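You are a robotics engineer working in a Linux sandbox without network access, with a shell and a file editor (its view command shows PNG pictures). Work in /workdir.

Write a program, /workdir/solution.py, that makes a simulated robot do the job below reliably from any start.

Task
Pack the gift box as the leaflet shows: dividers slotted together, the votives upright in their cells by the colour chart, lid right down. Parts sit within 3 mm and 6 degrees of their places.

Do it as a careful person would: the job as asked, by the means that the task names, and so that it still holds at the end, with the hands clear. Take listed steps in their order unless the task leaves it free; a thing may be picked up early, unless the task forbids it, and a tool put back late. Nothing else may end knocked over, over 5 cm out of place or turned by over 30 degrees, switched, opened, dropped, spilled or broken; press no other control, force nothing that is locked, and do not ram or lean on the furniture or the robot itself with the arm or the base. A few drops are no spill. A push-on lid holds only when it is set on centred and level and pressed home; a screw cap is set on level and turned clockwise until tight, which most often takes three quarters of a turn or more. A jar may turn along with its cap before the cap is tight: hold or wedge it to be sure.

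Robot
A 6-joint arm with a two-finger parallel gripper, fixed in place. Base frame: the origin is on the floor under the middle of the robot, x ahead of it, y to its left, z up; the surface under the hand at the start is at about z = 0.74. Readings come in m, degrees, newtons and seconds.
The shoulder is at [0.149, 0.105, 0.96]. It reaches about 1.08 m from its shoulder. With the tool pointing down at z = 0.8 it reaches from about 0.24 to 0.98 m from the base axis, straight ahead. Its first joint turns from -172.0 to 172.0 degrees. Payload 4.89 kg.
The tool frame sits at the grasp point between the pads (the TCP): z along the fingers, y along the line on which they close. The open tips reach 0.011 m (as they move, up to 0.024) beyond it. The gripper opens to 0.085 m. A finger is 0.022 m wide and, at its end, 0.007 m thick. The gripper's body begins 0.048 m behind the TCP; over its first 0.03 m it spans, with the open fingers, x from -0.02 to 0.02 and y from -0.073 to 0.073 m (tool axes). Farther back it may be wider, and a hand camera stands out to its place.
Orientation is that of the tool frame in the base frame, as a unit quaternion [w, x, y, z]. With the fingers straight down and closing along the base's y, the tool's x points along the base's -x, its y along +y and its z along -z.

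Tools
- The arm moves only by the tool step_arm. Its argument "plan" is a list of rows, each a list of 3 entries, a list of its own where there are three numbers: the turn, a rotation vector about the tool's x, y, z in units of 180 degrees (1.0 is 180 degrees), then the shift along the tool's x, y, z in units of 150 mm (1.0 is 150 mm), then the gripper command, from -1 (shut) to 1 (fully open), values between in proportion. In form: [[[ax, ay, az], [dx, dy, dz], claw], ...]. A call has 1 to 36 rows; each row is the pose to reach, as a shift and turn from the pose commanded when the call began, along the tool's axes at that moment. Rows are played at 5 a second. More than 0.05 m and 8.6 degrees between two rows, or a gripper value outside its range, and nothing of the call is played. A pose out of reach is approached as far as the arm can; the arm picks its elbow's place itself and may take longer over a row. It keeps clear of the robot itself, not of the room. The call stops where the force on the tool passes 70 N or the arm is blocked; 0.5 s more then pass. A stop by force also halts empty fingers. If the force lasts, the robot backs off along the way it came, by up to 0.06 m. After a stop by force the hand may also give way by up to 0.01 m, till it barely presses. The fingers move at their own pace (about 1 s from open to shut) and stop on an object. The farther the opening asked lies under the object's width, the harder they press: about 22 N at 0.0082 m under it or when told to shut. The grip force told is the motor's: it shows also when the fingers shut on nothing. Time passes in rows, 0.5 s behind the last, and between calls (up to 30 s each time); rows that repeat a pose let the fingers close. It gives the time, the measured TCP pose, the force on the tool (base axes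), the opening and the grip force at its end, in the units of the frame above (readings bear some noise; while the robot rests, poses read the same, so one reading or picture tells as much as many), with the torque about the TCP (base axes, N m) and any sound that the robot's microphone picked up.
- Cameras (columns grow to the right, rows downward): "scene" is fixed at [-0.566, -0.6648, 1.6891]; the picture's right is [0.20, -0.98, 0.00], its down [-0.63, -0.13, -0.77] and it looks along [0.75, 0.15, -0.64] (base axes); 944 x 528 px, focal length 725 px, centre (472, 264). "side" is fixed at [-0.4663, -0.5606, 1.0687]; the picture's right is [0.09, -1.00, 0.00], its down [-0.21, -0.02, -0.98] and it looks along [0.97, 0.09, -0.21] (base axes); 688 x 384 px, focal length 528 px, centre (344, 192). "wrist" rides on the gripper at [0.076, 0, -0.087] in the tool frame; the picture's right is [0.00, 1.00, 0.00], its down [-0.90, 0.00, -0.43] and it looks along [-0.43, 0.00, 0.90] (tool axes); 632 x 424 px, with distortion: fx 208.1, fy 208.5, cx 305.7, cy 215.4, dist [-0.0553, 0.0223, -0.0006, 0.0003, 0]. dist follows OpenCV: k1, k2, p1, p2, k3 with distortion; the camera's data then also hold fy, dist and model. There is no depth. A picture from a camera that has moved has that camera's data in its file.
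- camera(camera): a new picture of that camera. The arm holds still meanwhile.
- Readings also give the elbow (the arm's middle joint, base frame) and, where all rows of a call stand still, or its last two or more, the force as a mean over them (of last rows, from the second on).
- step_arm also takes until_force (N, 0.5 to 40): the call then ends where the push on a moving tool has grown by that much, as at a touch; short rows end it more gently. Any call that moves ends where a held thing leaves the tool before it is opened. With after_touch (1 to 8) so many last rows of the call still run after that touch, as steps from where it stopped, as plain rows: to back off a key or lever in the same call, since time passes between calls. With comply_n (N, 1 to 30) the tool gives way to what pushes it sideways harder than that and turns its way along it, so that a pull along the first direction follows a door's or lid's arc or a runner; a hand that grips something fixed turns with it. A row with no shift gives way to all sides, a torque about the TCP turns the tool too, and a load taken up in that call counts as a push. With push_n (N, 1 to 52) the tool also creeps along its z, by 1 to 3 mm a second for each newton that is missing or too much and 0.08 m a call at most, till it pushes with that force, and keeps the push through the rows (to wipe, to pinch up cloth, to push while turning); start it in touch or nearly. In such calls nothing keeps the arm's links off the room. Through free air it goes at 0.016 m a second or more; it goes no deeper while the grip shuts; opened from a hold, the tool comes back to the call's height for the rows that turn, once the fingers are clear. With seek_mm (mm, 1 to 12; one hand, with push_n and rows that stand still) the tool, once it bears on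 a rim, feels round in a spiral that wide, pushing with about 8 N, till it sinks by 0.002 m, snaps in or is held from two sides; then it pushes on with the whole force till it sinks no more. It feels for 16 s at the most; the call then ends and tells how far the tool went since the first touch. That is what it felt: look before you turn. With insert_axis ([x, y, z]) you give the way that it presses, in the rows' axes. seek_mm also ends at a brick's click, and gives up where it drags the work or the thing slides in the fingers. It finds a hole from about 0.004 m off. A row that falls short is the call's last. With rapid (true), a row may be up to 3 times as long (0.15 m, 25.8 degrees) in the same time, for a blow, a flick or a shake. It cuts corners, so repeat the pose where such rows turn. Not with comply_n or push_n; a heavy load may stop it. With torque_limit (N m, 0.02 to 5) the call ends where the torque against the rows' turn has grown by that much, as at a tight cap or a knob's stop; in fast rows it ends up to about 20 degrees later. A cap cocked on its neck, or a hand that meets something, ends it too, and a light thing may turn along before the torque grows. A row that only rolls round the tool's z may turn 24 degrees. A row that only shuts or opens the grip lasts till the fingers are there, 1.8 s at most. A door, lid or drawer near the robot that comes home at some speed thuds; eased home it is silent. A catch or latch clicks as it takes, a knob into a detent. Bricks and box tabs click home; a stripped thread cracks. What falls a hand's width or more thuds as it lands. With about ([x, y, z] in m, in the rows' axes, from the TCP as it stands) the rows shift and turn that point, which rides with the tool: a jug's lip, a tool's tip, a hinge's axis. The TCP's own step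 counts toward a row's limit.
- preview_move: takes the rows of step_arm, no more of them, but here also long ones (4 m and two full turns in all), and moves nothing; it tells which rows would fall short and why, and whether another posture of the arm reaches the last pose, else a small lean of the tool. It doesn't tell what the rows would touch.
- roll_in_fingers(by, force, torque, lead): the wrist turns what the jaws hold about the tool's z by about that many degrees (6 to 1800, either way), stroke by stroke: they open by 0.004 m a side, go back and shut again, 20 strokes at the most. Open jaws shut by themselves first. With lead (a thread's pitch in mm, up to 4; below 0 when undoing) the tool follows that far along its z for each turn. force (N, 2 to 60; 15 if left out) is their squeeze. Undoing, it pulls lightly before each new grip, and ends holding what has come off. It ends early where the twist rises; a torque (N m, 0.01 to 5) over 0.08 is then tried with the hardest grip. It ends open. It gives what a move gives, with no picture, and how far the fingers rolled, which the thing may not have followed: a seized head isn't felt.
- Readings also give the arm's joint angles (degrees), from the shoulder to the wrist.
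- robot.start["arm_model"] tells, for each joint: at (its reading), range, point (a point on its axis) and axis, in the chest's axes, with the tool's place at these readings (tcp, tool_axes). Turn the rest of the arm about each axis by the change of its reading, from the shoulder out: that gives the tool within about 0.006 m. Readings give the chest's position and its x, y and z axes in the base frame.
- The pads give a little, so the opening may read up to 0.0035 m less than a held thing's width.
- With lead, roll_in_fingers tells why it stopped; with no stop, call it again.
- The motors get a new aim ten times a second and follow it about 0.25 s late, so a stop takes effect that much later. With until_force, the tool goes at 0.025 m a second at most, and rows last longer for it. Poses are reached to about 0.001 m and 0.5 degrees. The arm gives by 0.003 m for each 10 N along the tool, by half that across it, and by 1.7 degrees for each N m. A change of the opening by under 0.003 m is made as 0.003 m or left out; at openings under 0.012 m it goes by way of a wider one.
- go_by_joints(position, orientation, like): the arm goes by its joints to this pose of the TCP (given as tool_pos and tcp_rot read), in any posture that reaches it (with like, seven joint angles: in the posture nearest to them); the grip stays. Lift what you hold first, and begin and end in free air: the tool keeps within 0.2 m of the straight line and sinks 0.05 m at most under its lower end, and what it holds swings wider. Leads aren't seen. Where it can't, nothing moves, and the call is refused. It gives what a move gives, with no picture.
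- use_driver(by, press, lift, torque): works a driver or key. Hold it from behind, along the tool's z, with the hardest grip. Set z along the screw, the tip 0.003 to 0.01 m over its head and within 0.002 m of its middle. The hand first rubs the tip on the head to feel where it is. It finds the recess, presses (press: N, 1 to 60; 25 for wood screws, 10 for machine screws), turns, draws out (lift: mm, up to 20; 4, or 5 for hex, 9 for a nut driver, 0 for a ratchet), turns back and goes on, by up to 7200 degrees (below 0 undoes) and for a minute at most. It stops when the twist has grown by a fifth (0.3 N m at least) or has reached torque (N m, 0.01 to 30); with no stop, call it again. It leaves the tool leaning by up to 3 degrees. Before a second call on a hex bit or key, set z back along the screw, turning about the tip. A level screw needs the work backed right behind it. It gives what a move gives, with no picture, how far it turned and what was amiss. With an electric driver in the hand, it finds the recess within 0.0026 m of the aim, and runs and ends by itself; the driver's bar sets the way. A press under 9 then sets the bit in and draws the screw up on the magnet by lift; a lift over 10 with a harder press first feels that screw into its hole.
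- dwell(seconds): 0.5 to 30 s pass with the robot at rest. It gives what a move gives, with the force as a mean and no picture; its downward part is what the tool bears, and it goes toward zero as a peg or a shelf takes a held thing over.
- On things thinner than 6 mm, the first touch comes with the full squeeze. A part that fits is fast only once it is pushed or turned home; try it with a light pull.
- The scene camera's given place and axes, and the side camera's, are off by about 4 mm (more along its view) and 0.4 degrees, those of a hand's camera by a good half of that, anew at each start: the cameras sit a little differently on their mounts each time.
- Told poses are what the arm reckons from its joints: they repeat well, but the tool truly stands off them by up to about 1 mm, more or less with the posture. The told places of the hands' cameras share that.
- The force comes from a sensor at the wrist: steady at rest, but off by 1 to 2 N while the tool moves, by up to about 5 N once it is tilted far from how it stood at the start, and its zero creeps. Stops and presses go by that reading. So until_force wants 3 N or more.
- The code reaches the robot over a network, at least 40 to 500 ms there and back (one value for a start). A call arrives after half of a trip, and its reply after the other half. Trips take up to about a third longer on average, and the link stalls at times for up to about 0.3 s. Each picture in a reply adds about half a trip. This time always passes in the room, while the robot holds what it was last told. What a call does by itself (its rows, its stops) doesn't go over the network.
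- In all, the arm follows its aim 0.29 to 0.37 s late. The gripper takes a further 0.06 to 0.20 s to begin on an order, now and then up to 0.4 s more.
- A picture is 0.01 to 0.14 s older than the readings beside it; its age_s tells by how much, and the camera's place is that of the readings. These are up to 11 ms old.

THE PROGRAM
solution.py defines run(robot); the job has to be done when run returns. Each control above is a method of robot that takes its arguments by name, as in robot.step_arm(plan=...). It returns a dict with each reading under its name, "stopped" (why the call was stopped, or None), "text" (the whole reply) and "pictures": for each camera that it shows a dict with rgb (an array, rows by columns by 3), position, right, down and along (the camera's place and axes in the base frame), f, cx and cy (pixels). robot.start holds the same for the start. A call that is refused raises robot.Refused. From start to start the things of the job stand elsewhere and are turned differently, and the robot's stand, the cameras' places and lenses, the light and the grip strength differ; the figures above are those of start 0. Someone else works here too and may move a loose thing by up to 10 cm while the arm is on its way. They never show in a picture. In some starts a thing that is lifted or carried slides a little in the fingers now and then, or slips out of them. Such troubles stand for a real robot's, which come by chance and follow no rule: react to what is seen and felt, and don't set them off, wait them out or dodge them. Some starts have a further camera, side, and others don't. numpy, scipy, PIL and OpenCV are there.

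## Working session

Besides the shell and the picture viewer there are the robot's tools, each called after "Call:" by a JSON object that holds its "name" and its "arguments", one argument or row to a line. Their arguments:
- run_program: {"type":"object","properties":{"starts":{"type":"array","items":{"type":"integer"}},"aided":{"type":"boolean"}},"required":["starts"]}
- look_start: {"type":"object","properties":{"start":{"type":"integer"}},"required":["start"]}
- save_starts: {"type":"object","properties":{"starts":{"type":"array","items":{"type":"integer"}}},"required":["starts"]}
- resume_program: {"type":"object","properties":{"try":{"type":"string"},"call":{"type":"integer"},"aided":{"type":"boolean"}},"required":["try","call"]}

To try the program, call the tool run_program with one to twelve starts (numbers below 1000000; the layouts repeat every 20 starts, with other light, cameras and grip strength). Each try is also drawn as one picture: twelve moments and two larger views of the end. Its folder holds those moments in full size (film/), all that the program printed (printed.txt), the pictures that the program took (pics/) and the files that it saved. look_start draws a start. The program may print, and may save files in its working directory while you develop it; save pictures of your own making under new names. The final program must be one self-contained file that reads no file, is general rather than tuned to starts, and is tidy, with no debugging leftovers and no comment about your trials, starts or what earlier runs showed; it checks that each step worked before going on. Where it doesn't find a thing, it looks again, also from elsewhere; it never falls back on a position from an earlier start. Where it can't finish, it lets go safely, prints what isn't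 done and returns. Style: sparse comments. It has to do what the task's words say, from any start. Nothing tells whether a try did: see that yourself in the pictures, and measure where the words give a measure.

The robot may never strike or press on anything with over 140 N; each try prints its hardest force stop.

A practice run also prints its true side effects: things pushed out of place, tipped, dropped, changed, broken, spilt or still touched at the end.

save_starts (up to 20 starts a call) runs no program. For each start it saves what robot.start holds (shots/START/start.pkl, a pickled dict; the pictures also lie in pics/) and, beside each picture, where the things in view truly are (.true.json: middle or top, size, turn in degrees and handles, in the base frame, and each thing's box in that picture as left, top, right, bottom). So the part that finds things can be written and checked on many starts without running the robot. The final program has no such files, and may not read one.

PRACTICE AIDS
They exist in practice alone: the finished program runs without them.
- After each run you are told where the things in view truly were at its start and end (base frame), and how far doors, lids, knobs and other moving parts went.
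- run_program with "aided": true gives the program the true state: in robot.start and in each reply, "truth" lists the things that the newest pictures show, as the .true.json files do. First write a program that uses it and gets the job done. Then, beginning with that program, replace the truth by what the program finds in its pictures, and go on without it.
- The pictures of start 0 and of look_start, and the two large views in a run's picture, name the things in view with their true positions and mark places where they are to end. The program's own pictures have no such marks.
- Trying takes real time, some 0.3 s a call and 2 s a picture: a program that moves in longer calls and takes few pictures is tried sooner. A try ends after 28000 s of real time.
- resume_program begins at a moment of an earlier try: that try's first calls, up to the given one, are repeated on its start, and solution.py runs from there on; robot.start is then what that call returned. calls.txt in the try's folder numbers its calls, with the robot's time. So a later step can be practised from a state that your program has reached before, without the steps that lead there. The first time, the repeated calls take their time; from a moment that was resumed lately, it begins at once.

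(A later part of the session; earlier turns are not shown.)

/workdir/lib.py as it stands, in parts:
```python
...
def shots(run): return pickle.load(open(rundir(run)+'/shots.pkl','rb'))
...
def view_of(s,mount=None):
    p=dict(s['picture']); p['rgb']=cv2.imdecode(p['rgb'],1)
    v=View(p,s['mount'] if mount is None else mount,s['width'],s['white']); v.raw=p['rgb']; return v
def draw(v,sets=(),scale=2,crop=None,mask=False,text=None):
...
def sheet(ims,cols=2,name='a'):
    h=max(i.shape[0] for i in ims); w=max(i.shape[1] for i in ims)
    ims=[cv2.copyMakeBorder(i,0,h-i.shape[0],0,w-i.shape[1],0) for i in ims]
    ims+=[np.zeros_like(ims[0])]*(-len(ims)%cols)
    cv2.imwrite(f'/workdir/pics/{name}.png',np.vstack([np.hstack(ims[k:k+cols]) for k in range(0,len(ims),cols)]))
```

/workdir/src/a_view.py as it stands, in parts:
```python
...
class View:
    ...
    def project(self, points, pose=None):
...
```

```bash
cd /workdir && cat src/f_job.py src/h_run.py src/z_debug.py
```

```text
def easiest(poses):
    return min(poses, key=lambda pose: abs(twist(pose)))


def retreat(pose):
    """The steepest way up that keeps the pads from rubbing on what is between them."""
    return unit(UP - pose[:3, 1] * pose[2, 1])


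def backed(pose, distance):
    return frame(retreat(pose) * distance) @ pose


class Job(Bench):
    """Packs the box, step by step."""

    def sight(self, thing, limit):
        pose, share = thing.measure(self.hand.look())
        log('  sight', thing, round(share, 2), np.round((righted(pose) - thing.pose)[:3, 3] * 1e3, 1), round(tilt_of(pose), 1), err(pose, thing.kind))  #D
        if share < 0.6 or apart(righted(pose), thing.pose) > limit:
            raise Setback(f'the {thing} is not where it was')
        return righted(pose)

    def reach_for(self, grasp):
        hand = self.hand
        if not (hand.move(backed(grasp, 0.03)) and hand.feel(grasp)):
            hand.move(backed(hand.aim, 0.03))
            raise Setback('the fingers touched something')

    def close_on(self, thing, width, opening=0.0):
        hand = self.hand
        wide = hand.opening
        hand.set_fingers(opening)
        log('  grip', hand.width, hand.reading['gripper_force'])  #D
        if not max(width - 0.004, width / 2) < hand.width < width + 0.003:
            hand.set_fingers(wide)
            hand.move(backed(hand.aim, 0.04))
            raise Setback(f'the grip missed the {thing}')
        self.loose = [other for other in self.loose if other is not thing]
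        hand.load, hand.grip = thing.at(inverse(hand.aim) @ thing.pose), hand.width

    def pick(self, thing, grasp, opening, width):
        """Picks a thing that stands ready, looking at it from above and again before the fingers close."""
        self.travel(raised(grasp, 0.055), opening)
        seen = self.sight(thing, 0.01)
        grasp, thing.pose = seen @ inverse(thing.pose) @ grasp, seen
        self.reach_for(grasp)
        self.sight(thing, 0.003)
        self.close_on(thing, width)

    def goal_for(self, pose, turns):
        """The hand's pose that sets the load at this pose, or at one that is the same but for a turn."""
        return easiest(pose @ level(0, 0, 0, k) @ inverse(self.hand.load.pose) for k in turns)

    def check_load(self, view, spread):
        """Measures how the load sits in the fingers now."""
        load = self.hand.load
        seen, share = fit([view], load.edges, view.tool @ load.pose, spread)
        log('  held', round(share, 2), np.round((inverse(view.tool @ load.pose) @ seen)[:3, 3] * 1e3, 1), np.round(Rotation.from_matrix((inverse(view.tool @ load.pose) @ seen)[:3, :3]).as_rotvec(degrees=True), 2), err(seen, load.kind))  #D
        if share > 0.55:
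            load.pose = inverse(view.tool) @ seen
        return share > 0.55

    def release(self, opening):
        self.hand.let_go(opening)
        self.hand.move(backed(self.hand.aim, 0.05))

    def slot_card(self, holder, slot, mouth):
        """Lowers the held divider into a slot of the box or the rack. Returns how high it stays."""
        hand = self.hand
        goal = self.goal_for(holder.pose @ slot, (0, 180))
        view = self.look_from(frame(0.012 * goal[:3, 0]) @ raised(goal, mouth + 0.014), None)
        self.refit(holder, view)
        self.check_load(view, (0.005, 0.001, 0, 0, 0, 0.02))
        turn_ = round(wrap(yaw_of(goal @ hand.load.pose) - yaw_of(holder.pose @ slot)) / 180) * 180
        goal = self.goal_for(holder.pose @ slot, (turn_,))
        goal = dev_offset(goal, holder)  #D
        hand.move(raised(goal, mouth + 0.008))
        if hand.feel(raised(goal, mouth + 0.002), 6):
            hand.wiggle(raised(goal, mouth + 0.002), 0.008)
        hand.feel(raised(goal, -0.004), 6)
        hand.press(6)
        log('  seated', np.round((hand.pose - goal)[:3, 3] * 1e3, 1), hand.reading['contact_force'])  #D
        return hand.pose[2, 3] - goal[2, 3]

    def pack_card(self, card, place):
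        hand = self.hand
        grasp = easiest(pointing_down(card.pose[:3, 3] + (0, 0, 0.034), yaw_of(card.pose) + k) for k in (0, 180))
        self.pick(card, grasp, 0.028, 0.0027)
        hand.move(raised(hand.aim, 0.025), stride=0.015)
        if self.slot_card(self.box, place.pose, RIM - FLOOR) > 0.008:
            hand.move(raised(hand.aim, 0.045), stride=0.015)
            raise Setback('the divider did not go down')
        hand.let_go(0.016)
        hand.move(raised(hand.aim, 0.03))
        hand.set_fingers(0.0)
        top = carry(self.box.pose @ place.pose, (0, 0.0035, CARD_HEIGHT + tip_length(0)))
        home = pointing_down(top, facing(hand.aim))
        hand.feel(raised(home, -0.004), 4)
        hand.press(6)
        height = hand.pose[2, 3] - home[2, 3]
        log('  tamped', round(height * 1e3, 1), hand.reading['contact_force'])  #D
        hand.move(raised(home, 0.04))
        self.refit(self.box, hand.look())
        log('  placed', err(self.box.pose @ place.pose, 'card'))  #D
        if abs(height) > 0.002:
            raise Setback('the divider is not right down')
        self.packed.append(place)

    def pack_votive(self, votive, place):
        hand, points = self.hand, self.obstacles(votive)
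        top = votive.pose[:3, 3] + (0, 0, VOTIVE_HEIGHT - 0.017 + tip_length(0.038))
        grasp = max((pointing_down(top, heading(top) + k) for k in range(-105, 90, 15)),
                    key=lambda pose: min(clearance(pose, 0.056, points), 0.012) - 2e-5 * abs(twist(pose)))
        votive.pose = level(*votive.pose[:3, 3], facing(grasp))
        self.pick(votive, grasp, 0.056, 0.0385)
        diagonals = (45, 135, 225, 315)
        view = self.look_from(raised(self.goal_for(self.box.pose @ place.pose, diagonals), 0.072), None)
        self.refit(self.box, view)
        goal = self.goal_for(self.box.pose @ place.pose, diagonals)
        hand.move(raised(goal, 0.045))
        hand.feel(raised(goal, -0.006), 4)
        if hand.pose[2, 3] > goal[2, 3] + 0.002:
            hand.press(4)
        log('  seated', np.round((hand.pose - goal)[:3, 3] * 1e3, 1), hand.reading['contact_force'])  #D
        if hand.pose[2, 3] > goal[2, 3] + 0.014:
            raise Setback(f'the {votive} did not go down')
        self.release(0.048)
        view = hand.look()
        self.packed.append(place)
        self.refit(self.box, view)
        log('  placed', err(self.box.pose @ place.pose, 'votive'))  #D
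        if not self.sits_right(place, view):
            self.packed.remove(place)
            raise Setback(f'the {votive} does not sit right')

    def close(self):
        hand, lid = self.hand, self.fixtures['lid']
        knob = lid.pose[:3, 3] + (0, 0, LID_HEIGHT + 0.003 + tip_length(0.025))
        grasps = [pointing_down(knob, heading(knob), lean) for lean in (0, 8, 16, 24, 30)]
        grasp = next((pose for pose in grasps if hand.reaches(frame(0.01 * unit(knob * (1, 1, 0))) @ raised(pose, 0.09))), grasps[-1])
        self.pick(lid, grasp, 0.05, 0.0255)
        del self.fixtures['lid']
        seat, quarters = level(0, 0, 0.008), (0, 90, 180, 270)
        goal = self.goal_for(self.box.pose @ seat, quarters)
        view = self.look_from(frame(-0.07 * unit(goal[:3, 0] * (1, 1, 0))) @ raised(goal, 0.072), None)
        self.refit(self.box, view)
        if not self.check_load(view, ANYHOW):
            raise Setback('the lid has shifted in the fingers')
        goal = self.goal_for(self.box.pose @ seat, quarters)
        hand.move(raised(goal, 0.072), raised(goal, 0.06))
        hand.feel(raised(goal, -0.008), 5)
        if hand.pose[2, 3] > goal[2, 3] + 0.015:
            hand.wiggle(at_height(goal, hand.pose[2, 3]), 0.005)
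        hand.press(6)
        log('  touched', np.round((hand.pose - goal)[:3, 3] * 1e3, 1), hand.reading['contact_force'])  #D
        if hand.pose[2, 3] > goal[2, 3] + 0.012:
            raise Setback('the lid did not go down')
        hand.press(16)
        log('  seated', np.round((hand.pose - goal)[:3, 3] * 1e3, 1), hand.reading['contact_force'])  #D
        lid.pose = self.box.pose @ seat
        self.fixtures['lid'] = lid
        self.release(0.05)
        lid.pose, share = fit([self.look_from(raised(hand.aim, 0.03), None)], lid_edges, lid.pose, ANYHOW)
        offset = (inverse(self.box.pose @ seat) @ lid.pose)[:3, 3]
        log('  placed', round(share, 2), np.round(offset * 1e3, 1), round(tilt_of(lid.pose), 1), err(lid.pose, 'lid'))  #D
        if share < 0.6 or offset[2] > 0.003 or tilt_of(lid.pose) > 2 or np.linalg.norm(offset[:2]) > 0.006:
            raise Setback('the lid is not right down')

    def pack(self):
        for place in self.places:
            if place not in self.packed:
                near = np.eye(4) if place.kind == 'card' else self.box.pose
                part = min((thing for thing in self.loose if thing.like(place)), key=lambda thing: apart(thing.pose, near))
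                log('PACK', place)  #D
                (self.pack_card if place.kind == 'card' else self.pack_votive)(part, place)
        if not self.inspect_box():
            raise Setback('a votive does not sit right')
        log('PACK lid')  #D
        self.close()


def run(robot):
    job = Rescuer(robot)
    try:
        for _ in range(7):
            try:
                if job.hand.load:
                    job.set_down()
                if not job.places:
                    job.survey()
                views, stray = job.take_stock()
                if stray:
                    job.rescue(views, stray)
                else:
                    if DEV.get('stop') and not DEV['drop']:  #D
                        raise Stuck('all is ready again')  #D
                    job.pack()
                    break
            except Setback as reason:
                log('SETBACK', reason, job.hand.reading['t'], level=0)  #D
    except Stuck as reason:
        print('Not done:', reason)
    finally:  #D
        dump()  #D


import pickle
np.set_printoptions(suppress=True, linewidth=220)
DEBUG = {'truth': [], 'shots': [], 'lines': [], 'plays': []}


def ps(T):
    return f'({T[0,3]:.4f},{T[1,3]:.4f},{T[2,3]:.4f}) yaw {yaw_of(T):.2f} tilt {tilt_of(T):.1f}'


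def log(*items, level=1):
    line = ' '.join(str(item) for item in items)
    DEBUG['lines'].append(line)
    if level == 0:
        print(line)


def keep(reply, view, hand):
    truth = reply.get('truth') or []
    if isinstance(truth, dict):
        truth = truth.get('things') or truth.get('wrist') or truth
        if isinstance(truth, dict):
            truth = truth.get('things', [])
    DEBUG['truth'] = truth
    picture = dict(reply['pictures']['wrist'])
    picture['rgb'] = cv2.imencode('.png', picture['rgb'])[1]
    DEBUG['shots'].append(dict(picture=picture, truth=truth, width=hand.width, mount=hand.mount, white=hand.white, t=hand.reading['t'], line=len(DEBUG['lines'])))
    log('   shot', len(DEBUG['shots']) - 1, level=2)


def note(hand):
    DEBUG['plays'].append(dict(t=hand.reading['t'], pose=hand.pose, width=hand.width, truth=hand.reading.get('truth'), text=hand.reading['text'], line=len(DEBUG['lines'])))


import json, os
DEV = json.load(open('/workdir/dev.json')) if os.path.exists('/workdir/dev.json') else {}
RNG = np.random.default_rng()


def dev_offset(goal, holder):
    if 'offset' not in DEV or holder.kind != 'box':
        return goal
    a = RNG.uniform(0, 2 * np.pi)
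    d, yaw = DEV['offset'][0] * np.array([np.cos(a), np.sin(a)]), RNG.choice([-1, 1]) * DEV['offset'][1]
    log('  offset', np.round(d, 1), yaw)
    return goal @ level(d[0] / 1e3, d[1] / 1e3, 0, yaw)


_play = Hand.play


def dev_play(self, poses, **options):
    """Lets go of the load at a random point of a carry, to practise the recoveries."""
    drops = DEV.get('drop', [])
    if self.load and drops and not options and getattr(self, 'carrying', False):
        if DEBUG.get('load') is not self.load:
            DEBUG['load'] = self.load
            DEBUG['at'] = None
            if self.load.kind == drops[0][0] and RNG.random() < drops[0][1] and not DEBUG.get('rescuing'):
                DEBUG['at'] = RNG.uniform(*drops[0][2:4])
        if DEBUG['at'] is not None:
            goal, start = DEBUG['goal'], DEBUG['start']
            for k, pose in enumerate(poses):
                if 1 - apart(pose, goal) / apart(start, goal) >= DEBUG['at'] - 1e-6:
                    plan = self.rows(poses[:k + 3])
                    for row in plan[k:]:
                        row[2] = (self.width + 0.008) / 0.0425 - 1
                    self.reading = self.robot.step_arm(plan=plan)
                    self.aim, self.unsure = self.pose, True
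                    log('DROPPED', self.load, round(DEBUG['at'], 2), self.reading['t'], level=0)
                    drops.pop(0)
                    DEBUG['at'] = None
                    return _play(self, [self.aim] * 2)
    return _play(self, poses, **options)


Hand.play = dev_play
_travel = Bench.travel


def dev_travel(self, goal, opening=None):
    DEBUG['goal'], DEBUG['start'] = goal, self.hand.aim
    self.hand.carrying = True
    try:
        return _travel(self, goal, opening)
    finally:
        self.hand.carrying = False


Bench.travel = dev_travel


def err(pose, name, full=False):
    name = {'box': 'gift box', 'card': 'card divider', 'lid': 'gift lid', 'rack': 'divider rack'}.get(name, name)
    half = {'gift box': .02, 'card divider': .015, 'votive': .028, 'gift lid': .042, 'divider rack': .011}[name]
    things = [t for t in DEBUG['truth'] if t['name'] == name]
    tag = f"#{len(DEBUG['shots']) - 1}"
    if not things:
        return tag
    centre = carry(pose, [0, 0, half])
    t = min(things, key=lambda t: np.linalg.norm(t['centre'] - centre))
    period = 180 if 'divider' in name else 90
    return f"{tag} [truth-est {np.round((t['centre'] - centre) * 1e3, 1)} yaw {0 if name == 'votive' else wrap(t['yaw'] - yaw_of(pose), period):.1f} tilt {t['tilt']}]"


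def dump():
    pickle.dump(DEBUG['shots'], open('shots.pkl', 'wb'))
    open('log.txt', 'w').write('\n'.join(DEBUG['lines']) + '\n')
    pickle.dump(DEBUG['plays'], open('plays.pkl', 'wb'))
```

```bash
cd /workdir && cat src/g_rescue.py; cat lib.py
```

```text
def palette(thing):
    shades = {'card': WOOD, 'rack': WOOD, 'knob': WOOD, 'lid': 'green|ribbon', 'box': 'green'}
    return shades.get(thing.kind) or (shaded(thing.sort) if thing.sort else '|'.join(KINDS))


def roughness(view, blur):
    light = cv2.GaussianBlur(np.log(view.channel('light') + 10), (0, 0), 0.7)
    slope = np.hypot(cv2.Sobel(light, -1, 1, 0), cv2.Sobel(light, -1, 0, 1)) / 8
    return cv2.GaussianBlur(np.clip(slope / 0.04 - 0.2, 0, 1) * (1 - view.hidden), (0, 0), blur)


def likeness(view, area, rim, body, poses):
    """For each pose, the sum of one map over the body's outline and of another along it."""
    corners = view.project(body @ poses[:, :3, :3].transpose(0, 2, 1) + poses[:, None, :3, 3])
    corners = np.clip(corners, 0, np.array(area.shape[::-1]) - 2)
    lows, highs = corners.min(1).astype(int), corners.max(1).astype(int) + 2
    scores = []
    for points, (left, top), (right, bottom) in zip(np.int32((corners - lows[:, None]) * 16), lows, highs):
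        hull, mask = cv2.convexHull(points), np.zeros((bottom - top, right - left), np.uint8)
        cv2.polylines(mask, [hull], True, 1, shift=4)
        along = cv2.mean(rim[top:bottom, left:right], mask)[0] * cv2.arcLength(hull, True) / 16
        cv2.fillConvexPoly(mask, hull, 1, shift=4)
        scores.append(along + cv2.mean(area[top:bottom, left:right], mask)[0] * cv2.contourArea(hull) / 256)
    return np.array(scores)


def locate(views, evidence, part, spot):
    """Finds a part in any attitude, by a random search for the outline that suits the views best."""
    random, body = np.random.default_rng(0), BODIES[part.kind]
    middle = (body.min(0) + body.max(0)) / 2
    size = np.ptp(body, axis=0)
    body = (body - middle)[::3 if part.kind == 'votive' else 1]
    count = 3000
    rolls = 0.3 if part.kind == 'lid' else 3
    angles = np.c_[random.uniform(-np.pi, np.pi, count), random.normal(0, 0.2, count), random.normal(0, rolls, count)]
    poses = np.tile(np.eye(4), (count, 1, 1))
    poses[:, :3, :3] = Rotation.from_euler('ZYX', angles).as_matrix()
    poses[:, :3, 3] = spot + random.normal(0, (0.006, 0.006, 0.012), (count, 3)) + poses[:, :3, 0] * random.uniform(0, size[0] / 2.5, (count, 1))
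    for blur, kept, rounds, shift in ((3, 60, 6, 0.005), (2, 24, 10, 0.003), (1, 8, 14, 0.0015), (0.6, 3, 16, 0.0007)):
        maps = []
        for view, colour in zip(views, evidence):
            rough = roughness(view, blur)
            maps.append((view, colour + (colour == 0) * (1 - view.hidden) * np.float32(0.1 - 0.7 * rough * (part.kind == 'card')), 3 * rough))

        def score(options):
            return sum(likeness(*item, body, options) for item in maps)

        scores = score(poses)
        best = np.argsort(-scores)[:kept]
        poses, scores = poses[best], scores[best]
        lever = np.hypot(size[[1, 0, 0]], size[[2, 2, 1]]) / 2
        for _ in range(rounds):
            steps = random.normal(0, shift, (kept * 12, 6)) * (random.random((kept * 12, 6)) < 0.5)
            moves = np.tile(np.eye(4), (len(steps), 1, 1))
            moves[:, :3, 3], moves[:, :3, :3] = steps[:, :3], Rotation.from_rotvec(steps[:, 3:] / lever).as_matrix()
            tried = np.repeat(poses, 12, 0) @ moves
            gains = score(tried).reshape(kept, 12)
            better = gains.max(1) > scores
            poses[better] = tried.reshape(kept, 12, 4, 4)[np.arange(kept), gains.argmax(1)][better]
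            scores = np.maximum(scores, gains.max(1))
    return poses[scores.argmax()] @ frame(-middle), np.sort(scores)[::-1]


def right_way_up(views, part, pose):
    """Of the two ends or edges that a stray part could stand on, picks the one it should."""
    if part.kind == 'lid':
        return fit(views, lid_edges, pose, ANYHOW)[0]
    height = BODIES[part.kind][:, 2].max()
    options = [pose, pose @ frame((0, 0, height), turn('x', 180))]
    if part.kind == 'votive':
        fits = [fit(views, part.edges, option, (0.01, 0.01, 0.01, 0.2, 0.2, 0), (4, 2, 1)) for option in options]
        log('  ends', [round(share, 2) for _, share in fits])  #D
        return max(fits, key=lambda item: item[1])[0]
    slots = grid([-GROOVE, GROOVE], [0], np.linspace(0.019, 0.026, 4))
    slots = np.vstack([slots + (x, 0, 0) for x in (-0.002, 0, 0.002)])
    marks = [sum(view.read(roughness(view, 0.6), view.project(carry(option, slots))).mean()
                 * abs(unit(view.pose[:3, 3] - pose[:3, 3]) @ pose[:3, 1]) for view in views) for option in options]
    log('  slots', np.round(marks, 2))  #D
    return options[np.argmax(marks) if part.sort == 'up' else np.argmin(marks)]


class Grip:
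    """A way to hold a part. Poses are the hand's in the part's frame: as it closes, and once the part has settled."""

    def __init__(self, pose, opening, width, merit, roll=0, light=False):
        self.settled, self.opening, self.width, self.light = pose, opening, width, light
        tips = frame((0, 0, tip_length(width) - 0.004))
        self.pose = pose @ tips @ frame(axes=turn('x', roll)) @ inverse(tips)
        self.merit = merit - abs(roll) / 30


def tips_at(point, axes, beyond, width):
    return frame(np.array(point) + axes[:, 2] * (beyond - tip_length(width)), axes)


def grips(kind):
    both = [DOWN, DOWN @ turn('z', 180)]
    if kind == 'lid':
        return [Grip(tips_at((0, 0, LID_HEIGHT + 0.011), turn('z', yaw) @ DOWN @ turn('y', -lean), 0.008 - lean / 6000, 0.025),
                     0.05, 0.0255, -lean / 30) for yaw in range(0, 360, 15) for lean in (0, 15, 30)]
    if kind == 'votive':
        merits = {0: 3, 15: 2.8, 30: 2.6, 40: 2.4, 50: 2, 70: 0, 90: 0, 110: 0}
        return [Grip(tips_at((0, 0, 0.04 if slant < 60 else 0.027), turn('z', yaw) @ turn('y', slant) @ axes, 0.008, 0.038),
                     opening, 0.0385, merit - (opening < 0.05) / 2)
                for slant, merit in merits.items() for yaw in range(0, 360, 15) for axes in both for opening in (0.058, 0.047)]
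    found = []
    for x in (0, -0.02, 0.02, -0.04, 0.04):
        for axes in both:
            for flip, merit in ((np.eye(4), 4), (frame((0, 0, CARD_HEIGHT), turn('x', 180)), 0)):
                found += [Grip(flip @ tips_at((x, 0, CARD_HEIGHT), turn('y', pitch) @ axes, depth, 0), opening, 0.0027,
                               merit - abs(x) * 15 - abs(pitch) / 40 + depth * 50 + opening * 20, roll)
                          for pitch in (0, -20, 20) for roll in (0, -15, 15, -28, 28)
                          for depth in (0.009, 0.017) for opening in (0.014, 0.024)]
            found += [Grip(tips_at((x, 0, CARD_HEIGHT / 2), turn('x', side) @ axes, depth, 0.03), opening, CARD_HEIGHT,
                           1.5 - abs(x) * 15 + depth * 100 + opening * 20, roll, light=True)
                      for side in (90, -90) for roll in (0, -12, 12) for depth in (0.0012, 0.005) for opening in (0.037, 0.046)]
    return found


def gaze(spot, yaw, slant, distance):
    """The hand's pose from which its camera sees the spot, this far off the vertical."""
    pose = pointing_down((0, 0, 0), yaw, slant - 17)
    eye = spot + distance * turn('z', yaw) @ (-np.sin(np.radians(slant)), 0, np.cos(np.radians(slant)))
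    return frame(eye - pose[:3, :3] @ CAMERA_AT) @ pose


class Rescuer(Job):
    """Gets parts that have fallen or jammed back to where they can be picked as usual."""

    def evidence(self, view, part):
        """+1 where the part's colour shows and no known thing accounts for it, -1 where another colour shows."""
        known = [thing for thing in self.everything() if thing is not part]
        known += [Thing('knob', thing.pose) for thing in known if thing.kind == 'lid']
        hulls = {'knob': np.vstack([ring(0.014, z, 8) for z in (LID_HEIGHT, 0.085)]), 'rack': RACK, 'box': BOX, **SOLIDS, **BODIES}
        explained = np.zeros_like(view.hidden)
        for thing in known:
            if set(palette(thing).split('|')) & set(palette(part).split('|')):
                explained |= view.outline(carry(thing.pose, hulls[thing.kind]))
        explained = cv2.dilate(explained, np.ones((7, 7), np.uint8))
        shown = view.layer(palette(part))
        return np.float32((shown * (1 - explained) + shown - 1) * (1 - view.hidden))

    def spot_stray(self, views, part):
        """The place on the table where most of the part's colour is unaccounted for, or None."""
        low, high = self.ground[:, 0].min(0) - 0.2, self.ground[:, 0].max(0) + 0.2
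        xs, ys = (np.arange(a, b, 0.005) for a, b in zip(low, high))
        votes = []
        for z in (0.003, 0.018, 0.033, 0.048, 0.063):
            points = grid(xs, ys, [TABLE + z]).reshape(len(xs), len(ys), 3)
            seen = np.array([view.read(self.evidence(view, part), view.project(points)) for view in views])
            votes.append(((seen > 0.5).sum(0) >= 2) & (seen.sum(0) > 1))
        votes = np.float32(votes)
        density = ndimage.gaussian_filter(votes.max(0), 4)
        i, j = np.unravel_index(density.argmax(), density.shape)
        log('  stray density', round(float(density[i, j]), 2), xs[i].round(3), ys[j].round(3))  #D
        if density[i, j] < 0.03:
            return None
        _, rows, columns = np.nonzero(votes)
        near = np.hypot(rows - i, columns - j) < (8 if part.kind == 'votive' else 32)
        return np.array([xs[rows[near]].mean(), ys[columns[near]].mean(), TABLE + 0.025])

    def close_views(self, spot, part):
        views, points = [], self.obstacles()
        distance = {'votive': 0.21, 'card': 0.24, 'lid': 0.33}[part.kind]
        for yaw, slant in ((-95, 30), (-12, 35), (-12, 5), (70, 30)):
            options = [gaze(spot, heading(spot) - 12 + (yaw + 12) * share, slant, distance + extra)
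                       for share in (1, 0.7, 0.4) for extra in (0, 0.05)]
            pose = next((pose for pose in options if clearance(pose, 0.085, points) > 0.02 and self.hand.reaches(pose)), None)
            if pose is not None:
                views.append(self.look_from(pose))
        return views

    def choose(self, options, opening_of, points, load=None):
        """Of (merit, pose, extra) options, the best one with room for the hand that the arm can reach."""
        hand, ranked = self.hand, []
        options = [(merit - lean_of(pose) / 40 - max(0, abs(twist(pose)) - 60) / 60, pose, extra)
                   for merit, pose, extra in options if lean_of(pose) < 60 and abs(twist(pose)) < 135]
        for merit, pose, extra in sorted(options, key=lambda option: -option[0]):
            if len(ranked) >= 12 and merit < sorted(item[0] for item in ranked)[-12]:
                break
            opening = opening_of(extra)
            if underside(pose, opening) > -0.002 * (lean_of(pose) < 13):
                room = min(clearance(backed(pose, back), opening, points, load) for back in (0, 0.012, 0.025, 0.05))
                if room > 0.0015:
                    ranked.append((merit + 200 * (min(room, 0.008) - 0.008), pose, extra))
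        for merit, pose, extra in sorted(ranked, key=lambda option: -option[0])[:12]:
            hover = backed(pose, 0.05)
            log('  option', round(merit, 2), ps(pose), round(twist(pose)), round(clearance(pose, opening_of(extra), points, load), 4), round(underside(pose, opening_of(extra)), 4))  #D
            if hand.reaches(*self.route(hand.aim, hover, opening_of(extra), hand.load), hover, pose):
                return pose, extra
        return None, None

    def rescue(self, views, part):
        DEBUG['rescuing'] = True  #D
        hand = self.hand
        spot = self.spot_stray(views, part)
        if spot is None:
            spot = self.spot_stray(views + self.overviews(self.box.pose[:2, 3], wide=True), part)
        if spot is None:
            raise Setback(f'the {part} was not found')
        first = len(DEBUG['shots'])  #D
        views = self.close_views(spot, part)
        pickle.dump(dict(first=first, spot=spot, part=vars(part), things=[vars(t) for t in self.everything() if t is not part], ground=self.ground), open(f'stray{first}.pkl', 'wb'))  #D
        pose, scores = locate(views, [self.evidence(view, part) for view in views], part, spot)
        stray = part.at(right_way_up(views, part, pose))
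        log('STRAY', stray, ps(stray.pose), np.round(scores), err(stray.pose, stray.kind), level=0)  #D
        self.fixtures.pop(part.kind, None)
        points = self.obstacles()
        self.loose.append(stray)
        options = [(grip.merit, stray.pose @ grip.pose, grip) for grip in grips(stray.kind)]
        grasp, grip = self.choose(options, lambda grip: grip.opening, points)
        if grip is None:
            raise Setback(f'there is no room to take hold of the {stray}')
        log('GRIP', 'light' if grip.light else '', round(grip.merit, 2), grip.opening, np.round(grip.pose[:3, 3], 3), 'lean', round(lean_of(grasp)), level=0)  #D
        self.travel(backed(grasp, 0.05), grip.opening)
        hand.look()  #D
        hand.move(backed(grasp, 0.025))
        if not hand.feel(grasp, 3.5):
            short = hand.pose[2, 3] - grasp[2, 3]
            log('  short', round(short * 1e3, 1))  #D
            if short > 0.005:
                hand.move(backed(hand.aim, 0.04))
                raise Setback('the fingers touched something')
        hand.look()  #D
        self.close_on(stray, grip.width, grip.width - DEV.get('squeeze', 0.002) if grip.light else 0.0)
        hand.load.pose = inverse(grip.settled)
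        hand.move(backed(hand.aim, 0.05), stride=0.012)
        hand.look()  #D
        self.set_down()
        DEBUG['rescuing'] = False  #D

    def set_down(self):
        """Puts what the hand holds where it can be picked as usual, or at least more easily."""
        hand, load = self.hand, self.hand.load
        hand.move(backed(hand.aim, max(0.0, 0.08 - underside(hand.aim, hand.width, load))), stride=0.015)
        upright = load.pose[:3, :3].T
        if load.kind == 'card' and hand.grip > 0.015:
            self.lean_on_rack()
        elif load.kind == 'card' and upright[2, 2] < 0:
            self.into_rack()
        elif load.kind == 'card':
            self.onto_table([DOWN @ turn('x', roll) for roll in (45, -45)])
        else:
            self.onto_table([upright, DOWN])

    def into_rack(self):
        rack = self.fixtures['rack']
        slots = [level(0, y, CARD_FOOT) for y in RACK_SLOTS]
        free = [slot for slot in slots if all(apart(rack.pose @ slot, thing.pose) > 0.02 for thing in self.loose)]
        self.slot_card(rack, max(free, key=lambda slot: apart(rack.pose @ slot, np.eye(4))), 0.01)
        self.release(0.016)

    def onto_table(self, attitudes):
        hand, load = self.hand, self.hand.load
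        body, options = BODIES[load.kind], []
        for rank, axes in enumerate(attitudes):
            for yaw in range(0, 360, 30):
                pose = frame(axes=turn('z', yaw) @ axes)
                corners = carry(pose @ load.pose, body)
                foot = np.append(corners[:, :2].mean(0), corners[:, 2].min())
                options += [(-3 * rank - 0.02 * k, frame(spot - foot) @ pose, None)
                            for k, spot in enumerate(self.free_spots(np.linalg.norm(body[:, :2], axis=1).max())[:24:2])]
        opening = hand.grip + 0.014
        goal, _ = self.choose(options, lambda _: opening, self.obstacles(), load)
        if goal is None:
            raise Stuck(f'there is no room to put down the {load}')
        self.travel(raised(goal, 0.04))
        hand.feel(raised(goal, -0.008), 3.5)
        log('  down', np.round((hand.pose - goal)[:3, 3] * 1e3, 1), hand.reading['contact_force'], ps(goal))  #D
        hand.look()  #D
        if load.kind == 'lid':
            hand.press(6)
            self.fixtures['lid'] = load.at(goal @ load.pose)
        self.release(opening)
        hand.look()  #D

    def lean_on_rack(self):
        """Props a divider that is held by its edges against an end of the rack, so that its faces can be gripped."""
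        hand, rack = self.hand, self.fixtures['rack']
        self.check_load(hand.look(), (0.004, 0.004, 0, 0.1, 0.05, 0))
        options = []
        for end in (0, 180):
            for face in (0, 180):
                foot = rack.pose @ level(0, 0, 0, end) @ frame((0, 0.08 + DEV.get('gap', 0.013), 0.01), turn('x', 34) @ turn('z', face))
                options.append((0, foot @ inverse(hand.load.pose), None))
        goal, _ = self.choose(options, lambda _: 0.034, self.obstacles(rack))
        if goal is None:
            raise Stuck('there is no room to stand the divider up')
        self.travel(backed(goal, 0.05))
        hand.look()  #D
        hand.feel(goal, 3.5)
        log('  leaned', np.round((hand.pose - goal)[:3, 3] * 1e3, 1), hand.reading['contact_force'], ps(goal))  #D
        hand.look()  #D
        hand.let_go(0.034)
        hand.look()  #D
        hand.move(backed(hand.aim, 0.012), stride=0.002)
        hand.move(backed(hand.aim, 0.04))
        hand.look()  #D
import glob
for f in sorted(glob.glob('/workdir/src/*.py')): exec(compile(open(f).read(),f,'exec'))
import pickle,json,time,sys
np.set_printoptions(suppress=True,linewidth=200,precision=4)
def rundir(run):
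    a,_,b=str(run).partition('.')
    return sorted(glob.glob(f'/workdir/runs/{int(a):03d}_start'+(b or '*')))[0]
def shots(run): return pickle.load(open(rundir(run)+'/shots.pkl','rb'))
def plays(run): return pickle.load(open(rundir(run)+'/plays.pkl','rb'))
def view_of(s,mount=None):
    p=dict(s['picture']); p['rgb']=cv2.imdecode(p['rgb'],1)
    v=View(p,s['mount'] if mount is None else mount,s['width'],s['white']); v.raw=p['rgb']; return v
def draw(v,sets=(),scale=2,crop=None,mask=False,text=None):
    im=v.raw[...,::-1].copy()
    if mask: im[v.hidden>0]=im[v.hidden>0]//2+np.uint8([60,0,60])
    x0,y0,x1,y1=crop or (0,0,im.shape[1],im.shape[0])
    im=cv2.resize(im[y0:y1,x0:x1],None,fx=scale,fy=scale,interpolation=cv2.INTER_CUBIC)
    for pts,col in sets:
        uv=pts if np.shape(pts)[-1]==2 else v.project(pts)
        for u in (uv-[x0,y0]+.5)*scale-.5: cv2.circle(im,(int(u[0]*8),int(u[1]*8)),8,col,-1,cv2.LINE_AA,3)
    if text: cv2.putText(im,str(text),(5,18),0,.6,(0,0,255),2)
    return im
def sheet(ims,cols=2,name='a'):
    h=max(i.shape[0] for i in ims); w=max(i.shape[1] for i in ims)
    ims=[cv2.copyMakeBorder(i,0,h-i.shape[0],0,w-i.shape[1],0) for i in ims]
    ims+=[np.zeros_like(ims[0])]*(-len(ims)%cols)
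    cv2.imwrite(f'/workdir/pics/{name}.png',np.vstack([np.hstack(ims[k:k+cols]) for k in range(0,len(ims),cols)]))
```

```bash
cd /workdir && ls runs | tail -12; for s in 22 25 27; do echo == $s; grep -v '^   ' runs/013_start$s*/log.txt | sed -n '/DROPPED/,$p' | head -48 | cut -c1-170; done; cat show.py t16.py t17.py
```

```text
011_start2
012_start20
012_start21
012_start22
012_start23
012_start24
012_start25
012_start26
012_start27
013_start22
013_start25
013_start27
== 22
DROPPED divider (slots up) 0.18 57.9
SETBACK the divider (slots up) slipped out of the fingers 59.1
box 0.57 (0.5174,-0.3071,0.7400) yaw 42.00 tilt 0.0
lid 0.68 (0.8574,-0.0521,0.7400) yaw 6.00 tilt 0.0
rack 0.75 (0.6755,-0.1936,0.7400) yaw 30.00 tilt 0.0
chart 0.88 (0.4360,-0.6380,0.7400) yaw -128.00 tilt 0.0
leaflet 0.82 (0.6700,-0.3830,0.7400) yaw -132.00 tilt 0.0
lid 0.97 (0.8567,-0.0547,0.7418) yaw 4.37 tilt 0.1
pink 0.97 0.93 (0.3978,-0.2088,0.7400) yaw 0.00 tilt 0.0
pink 0.97 1.0 (0.3976,-0.4375,0.7400) yaw 0.00 tilt 0.0
pink 0.95 1.0 (0.4707,-0.4979,0.7400) yaw 0.00 tilt 0.0
pink 0.09 0.0 (-0.0826,-0.4541,0.7400) yaw 0.00 tilt 0.0
blue 0.96 1.0 (0.3073,-0.4823,0.7400) yaw 0.00 tilt 0.0
blue 0.96 1.0 (0.3304,-0.3161,0.7400) yaw 0.00 tilt 0.0
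blue 0.95 1.0 (0.3507,-0.5491,0.7400) yaw 0.00 tilt 0.0
blue 0.09 0.0 (-0.0826,-0.4541,0.7400) yaw 0.00 tilt 0.0
yellow 0.94 1.0 (0.2568,-0.5869,0.7400) yaw 0.00 tilt 0.0
yellow 0.94 1.0 (0.3767,-0.6200,0.7400) yaw 0.00 tilt 0.0
yellow 0.89 0.92 (0.1881,-0.4196,0.7400) yaw 0.00 tilt 0.0
yellow 0.11 0.31 (0.2489,-0.6002,0.7400) yaw 0.00 tilt 0.0
  refit rack 0.66 shift [0. 0. 0.] 2.78 #18 [truth-est [ 0.5 -0.4 -0. ] yaw 0.2 tilt 0]
  slot -0.06 1.0 1.0 [0.05 0.02] 0.2 #18 [truth-est [ 0.5  0.  -0. ] yaw 0.3 tilt 180]
  slot -0.02 1.0 1.0 [0.05 0.01] 0.2 #18 [truth-est [0.3 0.6 0.1] yaw 0.2 tilt 180]
  slot 0.02 1.0 1.0 [0.42 0.41] 0.6 #18 [truth-est [0.2 0.  0. ] yaw 0.1 tilt 0]
  slot 0.06 0.0 0.0 [0.19 0.02] 0.0 #18 [truth-est [-14.1 -21.8  10. ] yaw 1.2 tilt 0]
  stray density 0.0 -0.031 -0.839
  stray density 0.0 -0.031 -0.839
SETBACK the divider (slots up) was not found 88.9
box 0.58 (0.5174,-0.3071,0.7400) yaw 42.00 tilt 0.0
lid 0.69 (0.8574,-0.0521,0.7400) yaw 6.00 tilt 0.0
rack 0.74 (0.6755,-0.1936,0.7400) yaw 30.00 tilt 0.0
chart 0.88 (0.4360,-0.6380,0.7400) yaw -128.00 tilt 0.0
leaflet 0.83 (0.6700,-0.3830,0.7400) yaw -132.00 tilt 0.0
lid 0.97 (0.8567,-0.0547,0.7417) yaw 4.38 tilt 0.2
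pink 0.98 0.95 (0.3977,-0.2087,0.7400) yaw 0.00 tilt 0.0
pink 0.97 1.0 (0.3974,-0.4377,0.7400) yaw 0.00 tilt 0.0
pink 0.95 0.99 (0.4707,-0.4980,0.7400) yaw 0.00 tilt 0.0
pink 0.09 0.0 (-0.0826,-0.4541,0.7400) yaw 0.00 tilt 0.0
blue 0.97 0.98 (0.3303,-0.3160,0.7400) yaw 0.00 tilt 0.0
blue 0.96 0.99 (0.3073,-0.4822,0.7400) yaw 0.00 tilt 0.0
blue 0.95 1.0 (0.3506,-0.5492,0.7400) yaw 0.00 tilt 0.0
blue 0.09 0.0 (-0.0826,-0.4541,0.7400) yaw 0.00 tilt 0.0
yellow 0.93 1.0 (0.3766,-0.6201,0.7400) yaw 0.00 tilt 0.0
yellow 0.92 1.0 (0.2567,-0.5869,0.7400) yaw 0.00 tilt 0.0
yellow 0.9 0.89 (0.1880,-0.4194,0.7400) yaw 0.00 tilt 0.0
yellow 0.11 0.14 (0.6846,-0.1838,0.7400) yaw 0.00 tilt 0.0
  refit rack 0.67 shift [-0.   0.3  0.1] 2.89 #26 [truth-est [ 0.5 -0.7 -0.1] yaw 0.1 tilt 0]
  slot -0.06 1.0 1.0 [0.02 0.  ] 0.3 #26 [truth-est [ 0.8 -0.3 -0.1] yaw 0.2 tilt 180]
== 25
DROPPED divider (slots up) 0.3 61.3
SETBACK the divider (slots up) slipped out of the fingers 62.9
box 0.57 (0.4609,-0.3171,0.7400) yaw 30.00 tilt 0.0
lid 0.7 (0.8159,-0.0921,0.7400) yaw 42.00 tilt 0.0
rack 0.74 (0.5429,-0.0988,0.7400) yaw 36.00 tilt 0.0
chart 0.79 (0.3100,-0.6880,0.7400) yaw -120.00 tilt 0.0
leaflet 0.85 (0.6740,-0.3850,0.7400) yaw -147.00 tilt 0.0
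lid 0.96 (0.8160,-0.0918,0.7414) yaw 39.78 tilt 0.2
pink 0.95 0.87 (0.3182,-0.4558,0.7400) yaw 0.00 tilt 0.0
pink 0.95 0.92 (0.2066,-0.3586,0.7400) yaw 0.00 tilt 0.0
pink 0.94 0.92 (0.4194,-0.4930,0.7400) yaw 0.00 tilt 0.0
pink 0.09 0.0 (-0.1391,-0.4131,0.7400) yaw 0.00 tilt 0.0
blue 0.95 0.92 (0.1532,-0.4326,0.7400) yaw 0.00 tilt 0.0
blue 0.94 0.71 (0.2709,-0.3412,0.7400) yaw 0.00 tilt 0.0
blue 0.92 0.82 (0.3844,-0.5583,0.7400) yaw 0.00 tilt 0.0
blue 0.09 0.0 (-0.1391,-0.4131,0.7400) yaw 0.00 tilt 0.0
yellow 0.91 0.95 (0.1813,-0.5504,0.7400) yaw 0.00 tilt 0.0
yellow 0.9 0.93 (0.2570,-0.6549,0.7400) yaw 0.00 tilt 0.0
yellow 0.9 0.94 (0.0802,-0.5661,0.7400) yaw 0.00 tilt 0.0
yellow 0.12 0.04 (0.5617,-0.1347,0.7400) yaw 0.00 tilt 0.0
  refit rack 0.65 shift [0.3 0.2 0.4] 2.06 #18 [truth-est [-0.2  0.6 -0.4] yaw -0.1 tilt 0]
  slot -0.06 1.0 1.0 [0.01 0.02] 1.6 #18 [truth-est [-0.5 -0.1 -0.2] yaw -0.1 tilt 180]
  slot -0.02 0.86 1.0 [0.08 0.05] 0.2 #18 [truth-est [0.3 0.7 0. ] yaw -0.1 tilt 180]
  slot 0.02 1.0 1.0 [0.31 0.34] 1.0 #18 [truth-est [ 0.1  0.2 -0.2] yaw -0.1 tilt 0]
  slot 0.06 0.0 0.0 [0.11 0.11] 0.0 #18 [truth-est [ 24.7 -31.7  -0.4] yaw -0.1 tilt 0]
  stray density 0.0 -0.139 -0.874
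  stray density 0.02 0.486 -0.149
SETBACK the divider (slots up) was not found 93.3
box 0.58 (0.4609,-0.3171,0.7400) yaw 30.00 tilt 0.0
lid 0.72 (0.8159,-0.0921,0.7400) yaw 42.00 tilt 0.0
rack 0.73 (0.5432,-0.0986,0.7400) yaw 36.00 tilt 0.0
chart 0.78 (0.3100,-0.6880,0.7400) yaw -120.00 tilt 0.0
leaflet 0.81 (0.6740,-0.3850,0.7400) yaw -147.00 tilt 0.0
lid 0.96 (0.8169,-0.0919,0.7405) yaw 39.75 tilt 0.2
pink 0.95 0.92 (0.3186,-0.4558,0.7400) yaw 0.00 tilt 0.0
pink 0.95 0.96 (0.2068,-0.3587,0.7400) yaw 0.00 tilt 0.0
pink 0.95 0.92 (0.4197,-0.4930,0.7400) yaw 0.00 tilt 0.0
pink 0.09 0.0 (-0.1391,-0.4191,0.7400) yaw 0.00 tilt 0.0
blue 0.96 0.72 (0.2712,-0.3411,0.7400) yaw 0.00 tilt 0.0
blue 0.95 0.94 (0.1536,-0.4325,0.7400) yaw 0.00 tilt 0.0
blue 0.92 0.87 (0.3847,-0.5583,0.7400) yaw 0.00 tilt 0.0
blue 0.09 0.0 (-0.1391,-0.4191,0.7400) yaw 0.00 tilt 0.0
yellow 0.92 0.97 (0.1814,-0.5502,0.7400) yaw 0.00 tilt 0.0
yellow 0.91 0.97 (0.2570,-0.6548,0.7400) yaw 0.00 tilt 0.0
yellow 0.91 0.95 (0.0804,-0.5659,0.7400) yaw 0.00 tilt 0.0
yellow 0.11 0.11 (0.2567,-0.6808,0.7400) yaw 0.00 tilt 0.0
  refit rack 0.65 shift [-0.1 -0.1  0.4] 2.07 #26 [truth-est [-0.2  0.6 -0.4] yaw -0.1 tilt 0]
  slot -0.06 1.0 1.0 [0.01 0.02] 1.5 #26 [truth-est [-0.6  0.1 -0.3] yaw -0.1 tilt 180]
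== 27
DROPPED divider (slots up) 0.46 64.2
SETBACK the divider (slots up) slipped out of the fingers 65.8
box 0.53 (0.5873,-0.4027,0.7400) yaw 48.00 tilt 0.0
lid 0.78 (0.9623,-0.1877,0.7400) yaw 48.00 tilt 0.0
rack 0.72 (0.7246,-0.2848,0.7400) yaw 36.00 tilt 0.0
chart 0.78 (0.4710,-0.7760,0.7400) yaw -112.00 tilt 0.0
leaflet 0.76 (0.7340,-0.5280,0.7400) yaw -126.00 tilt 0.0
lid 0.98 (0.9601,-0.1891,0.7408) yaw 47.61 tilt 0.5
pink 0.98 0.93 (0.4232,-0.3606,0.7400) yaw 0.00 tilt 0.0
pink 0.97 0.85 (0.4079,-0.4595,0.7400) yaw 0.00 tilt 0.0
pink 0.96 0.85 (0.5365,-0.5474,0.7400) yaw 0.00 tilt 0.0
pink 0.09 0.0 (-0.0127,-0.5077,0.7400) yaw 0.00 tilt 0.0
blue 0.98 0.89 (0.3071,-0.5082,0.7400) yaw 0.00 tilt 0.0
blue 0.97 0.86 (0.4029,-0.5751,0.7400) yaw 0.00 tilt 0.0
blue 0.97 0.93 (0.4866,-0.6307,0.7400) yaw 0.00 tilt 0.0
blue 0.09 0.0 (-0.0127,-0.5077,0.7400) yaw 0.00 tilt 0.0
yellow 0.95 1.0 (0.2321,-0.6823,0.7400) yaw 0.00 tilt 0.0
yellow 0.93 1.0 (0.3419,-0.6625,0.7400) yaw 0.00 tilt 0.0
yellow 0.92 1.0 (0.4035,-0.7316,0.7400) yaw 0.00 tilt 0.0
yellow 0.13 0.0 (1.1273,-0.7417,0.7400) yaw 0.00 tilt 0.0
  refit rack 0.67 shift [0.5 0.1 0.4] -2.49 #18 [truth-est [-0.1 -0.3 -0.4] yaw -0.5 tilt 0]
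  slot -0.06 0.95 1.0 [0.02 0.03] 2.0 #18 [truth-est [ 0.3 -0.7 -0.4] yaw -0.4 tilt 178]
  slot -0.02 0.96 1.0 [0.02 0.05] 4.1 #18 [truth-est [ 0.4 -0.7 -0.5] yaw 0.3 tilt 175]
  slot 0.02 0.99 1.0 [0.49 0.36] 0.6 #18 [truth-est [ 0.3  0.1 -0.3] yaw -0.6 tilt 0]
  slot 0.06 0.0 0.0 [0.13 0.06] 0.0 #18 [truth-est [ 22.  -33.4  -0.4] yaw -0.5 tilt 0]
  stray density 0.08 0.608 -0.291
  slots [1.42 1.43]
STRAY divider (slots up) (0.6472,-0.3278,0.7663) yaw -45.44 tilt 155.0 [4915. 4905. 4878.] #22 [truth-est [0.2 0.3 0.3] yaw -0.6 tilt 148]
  option -1.7 (0.6235,-0.2948,0.7792) yaw 134.56 tilt 155.0 -8 0.002 0.0114
GRIP  0.13 0.014 [-0.04  -0.    -0.015] lean 25
  grip 0.0024 33.0
from lib import *
S=shots(sys.argv[1]); idx=[int(a) for a in sys.argv[2:]]
sc=1.4 if len(idx)<=4 else 1
sheet([draw(view_of(S[i]),scale=sc,text=f"#{i} t={S[i]['t']}") for i in idx],2 if len(idx)<=4 else 3)
from lib import *
ims=[]
for f in sorted(glob.glob(f'runs/{int(sys.argv[1]):03d}_*/stray*.pkl')):
    d=pickle.load(open(f,'rb')); S=pickle.load(open(f.rsplit('/',1)[0]+'/shots.pkl','rb'))
    s=S[d['first']+1]; v=view_of(s); c=v.project(d['spot']).astype(int)
    name={'card':'card divider','votive':'votive','lid':'gift lid'}[d['part']['kind']]
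    t=min([t for t in s['truth'] if t['name']==name],key=lambda t:np.linalg.norm(np.array(t['centre'])-d['spot'])-(t['tilt']%180>3)*.1)
    print(f,len(S)-d['first'],'spot err',(d['spot']-t['centre'])*1e3,t['tilt'],t['size'])
    ims.append(draw(v,[(d['spot'][None],(0,0,255))],scale=1.7,crop=(186,60,426,300),text=f.split('/')[1][4:]))
sheet(ims,4)
from lib import *
exec(open('loc.py').read())
for a in sys.argv[2:]: k,v=a.split('='); PAR[k]=float(v)
ims=[]
for f in sum([sorted(glob.glob(f'runs/{int(r):03d}_*/stray*.pkl')) for r in sys.argv[1].split(',')],[]):
    d=pickle.load(open(f,'rb')); S=pickle.load(open(f.rsplit('/',1)[0]+'/shots.pkl','rb'))
    views=[view_of(s) for s in S[d['first']:d['first']+4]]; part=Thing(**d['part'])
    class B(Rescuer):
        def __init__(s): pass
        def everything(s): return [Thing(**t) for t in d['things']]
    t0=time.time()
    pose,sc=locate(views,[B().evidence(v,part) for v in views],part,d['spot'])
    name={'card':'card divider','votive':'votive','lid':'gift lid'}[part.kind]; c=carry(pose,[0,0,{'card':.015,'votive':.028,'lid':.042}[part.kind]])
    t=min([t for t in S[d['first']+1]['truth'] if t['name']==name],key=lambda t:np.linalg.norm(np.array(t['centre'])-c))
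    print(f.split('/')[1],'err',np.round((c-t['centre'])*1e3,1),'tilt',round(tilt_of(pose)),t['tilt'],'dyaw',round(wrap(yaw_of(pose)-t['yaw'],180)),np.round(sc),round(time.time()-t0,1))
    v=views[1]; e=silhouette(v,pose,BODIES[part.kind],'brown',4); u=v.project(c).astype(int); u=np.clip(u,120,[512,304])
    ims.append(draw(v,[(carry(pose,e.points),(0,0,255))],scale=1.6,crop=(u[0]-120,u[1]-120,u[0]+120,u[1]+120),text=f.split('/')[1][4:]))
sheet(ims,4)
```

```bash
cd /workdir && python3 - <<'E'
from lib import *
ims=[]
for r in ('13.22','13.25'):
    S=shots(r)
    for i in (15,16,17,18):
        s=S[i]; v=view_of(s)
        t=[t for t in s['truth'] if t['name']=='divider rack']
        c=v.project(np.array(t[0]['centre'])).astype(int) if t else np.array([316,212])
        c=np.clip(c,110,[522,314]); 
        ims.append(draw(v,scale=1.8,crop=(c[0]-110,c[1]-110,c[0]+110,c[1]+110),text=f'{r} #{i}'))
sheet(ims,4)
E
grep -v '^   ' runs/013_start27*/log.txt | sed -n '/GRIP/,$p' | cut -c1-170; tail -20 runs/013_start27*/log.txt | cut -c1-250
```

```text
GRIP  0.13 0.014 [-0.04  -0.    -0.015] lean 25
  grip 0.0024 33.0
   play 7 {} 92.6 (0.6580,-0.3384,0.9024) yaw 141.26 tilt 168.0 miss [ 0.  -0.3 -0.7] 0.32 [0.2, 0.9, -0.3] 0.0848 
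   shot 21
   preview every row is in reach
   play 14 {} 96.8 (0.6113,-0.3344,0.9050) yaw -136.53 tilt 167.1 miss [0.  0.1 0.1] 0.17 [0.8, 0.3, 0.6] 0.0848 
   shot 22
  slots [1.42 1.43]
STRAY divider (slots up) (0.6472,-0.3278,0.7663) yaw -45.44 tilt 155.0 [4915. 4905. 4878.] #22 [truth-est [0.2 0.3 0.3] yaw -0.6 tilt 148]
  option -1.7 (0.6235,-0.2948,0.7792) yaw 134.56 tilt 155.0 -8 0.002 0.0114
   preview every row is in reach
GRIP  0.13 0.014 [-0.04  -0.    -0.015] lean 25
   play 16 {} 103.7 (0.6384,-0.2806,0.8248) yaw 134.22 tilt 155.2 miss [-0.2 -0.5  0.2] 0.4 [-1.0, -0.5, -0.6] 0.014 
   shot 23
   play 4 {} 105.8 (0.6312,-0.2872,0.8018) yaw 134.67 tilt 154.9 miss [ 0.2  0.2 -0.1] 0.14 [-0.7, -0.6, 0.4] 0.014 
   play 6 {'until_force': 3.5} 108.0 (0.6237,-0.2957,0.7789) yaw 134.67 tilt 154.9 miss [ 0.2 -0.9 -0.3] 0.14 [-1.0, -0.7, -0.2] 0.014 
   shot 24
   play 2 {} 110.0 (0.6236,-0.2955,0.7794) yaw 134.81 tilt 154.8 miss [ 0.  -0.3  0.3] 0.29 [-0.9, -1.2, 1.9] 0.0024 
  grip 0.0024 33.0
   play 7 {} 112.2 (0.6387,-0.2801,0.8243) yaw 134.67 tilt 154.9 miss [-0.   0.4 -0.2] 0.04 [-1.0, -0.7, -0.7] 0.0024 
   shot 25
   play 6 {} 114.6 (0.6501,-0.2694,0.8584) yaw 134.67 tilt 154.9 miss [ 0.2 -0.1  0.5] 0.02 [-0.7, -1.3, -0.8] 0.0024 
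```

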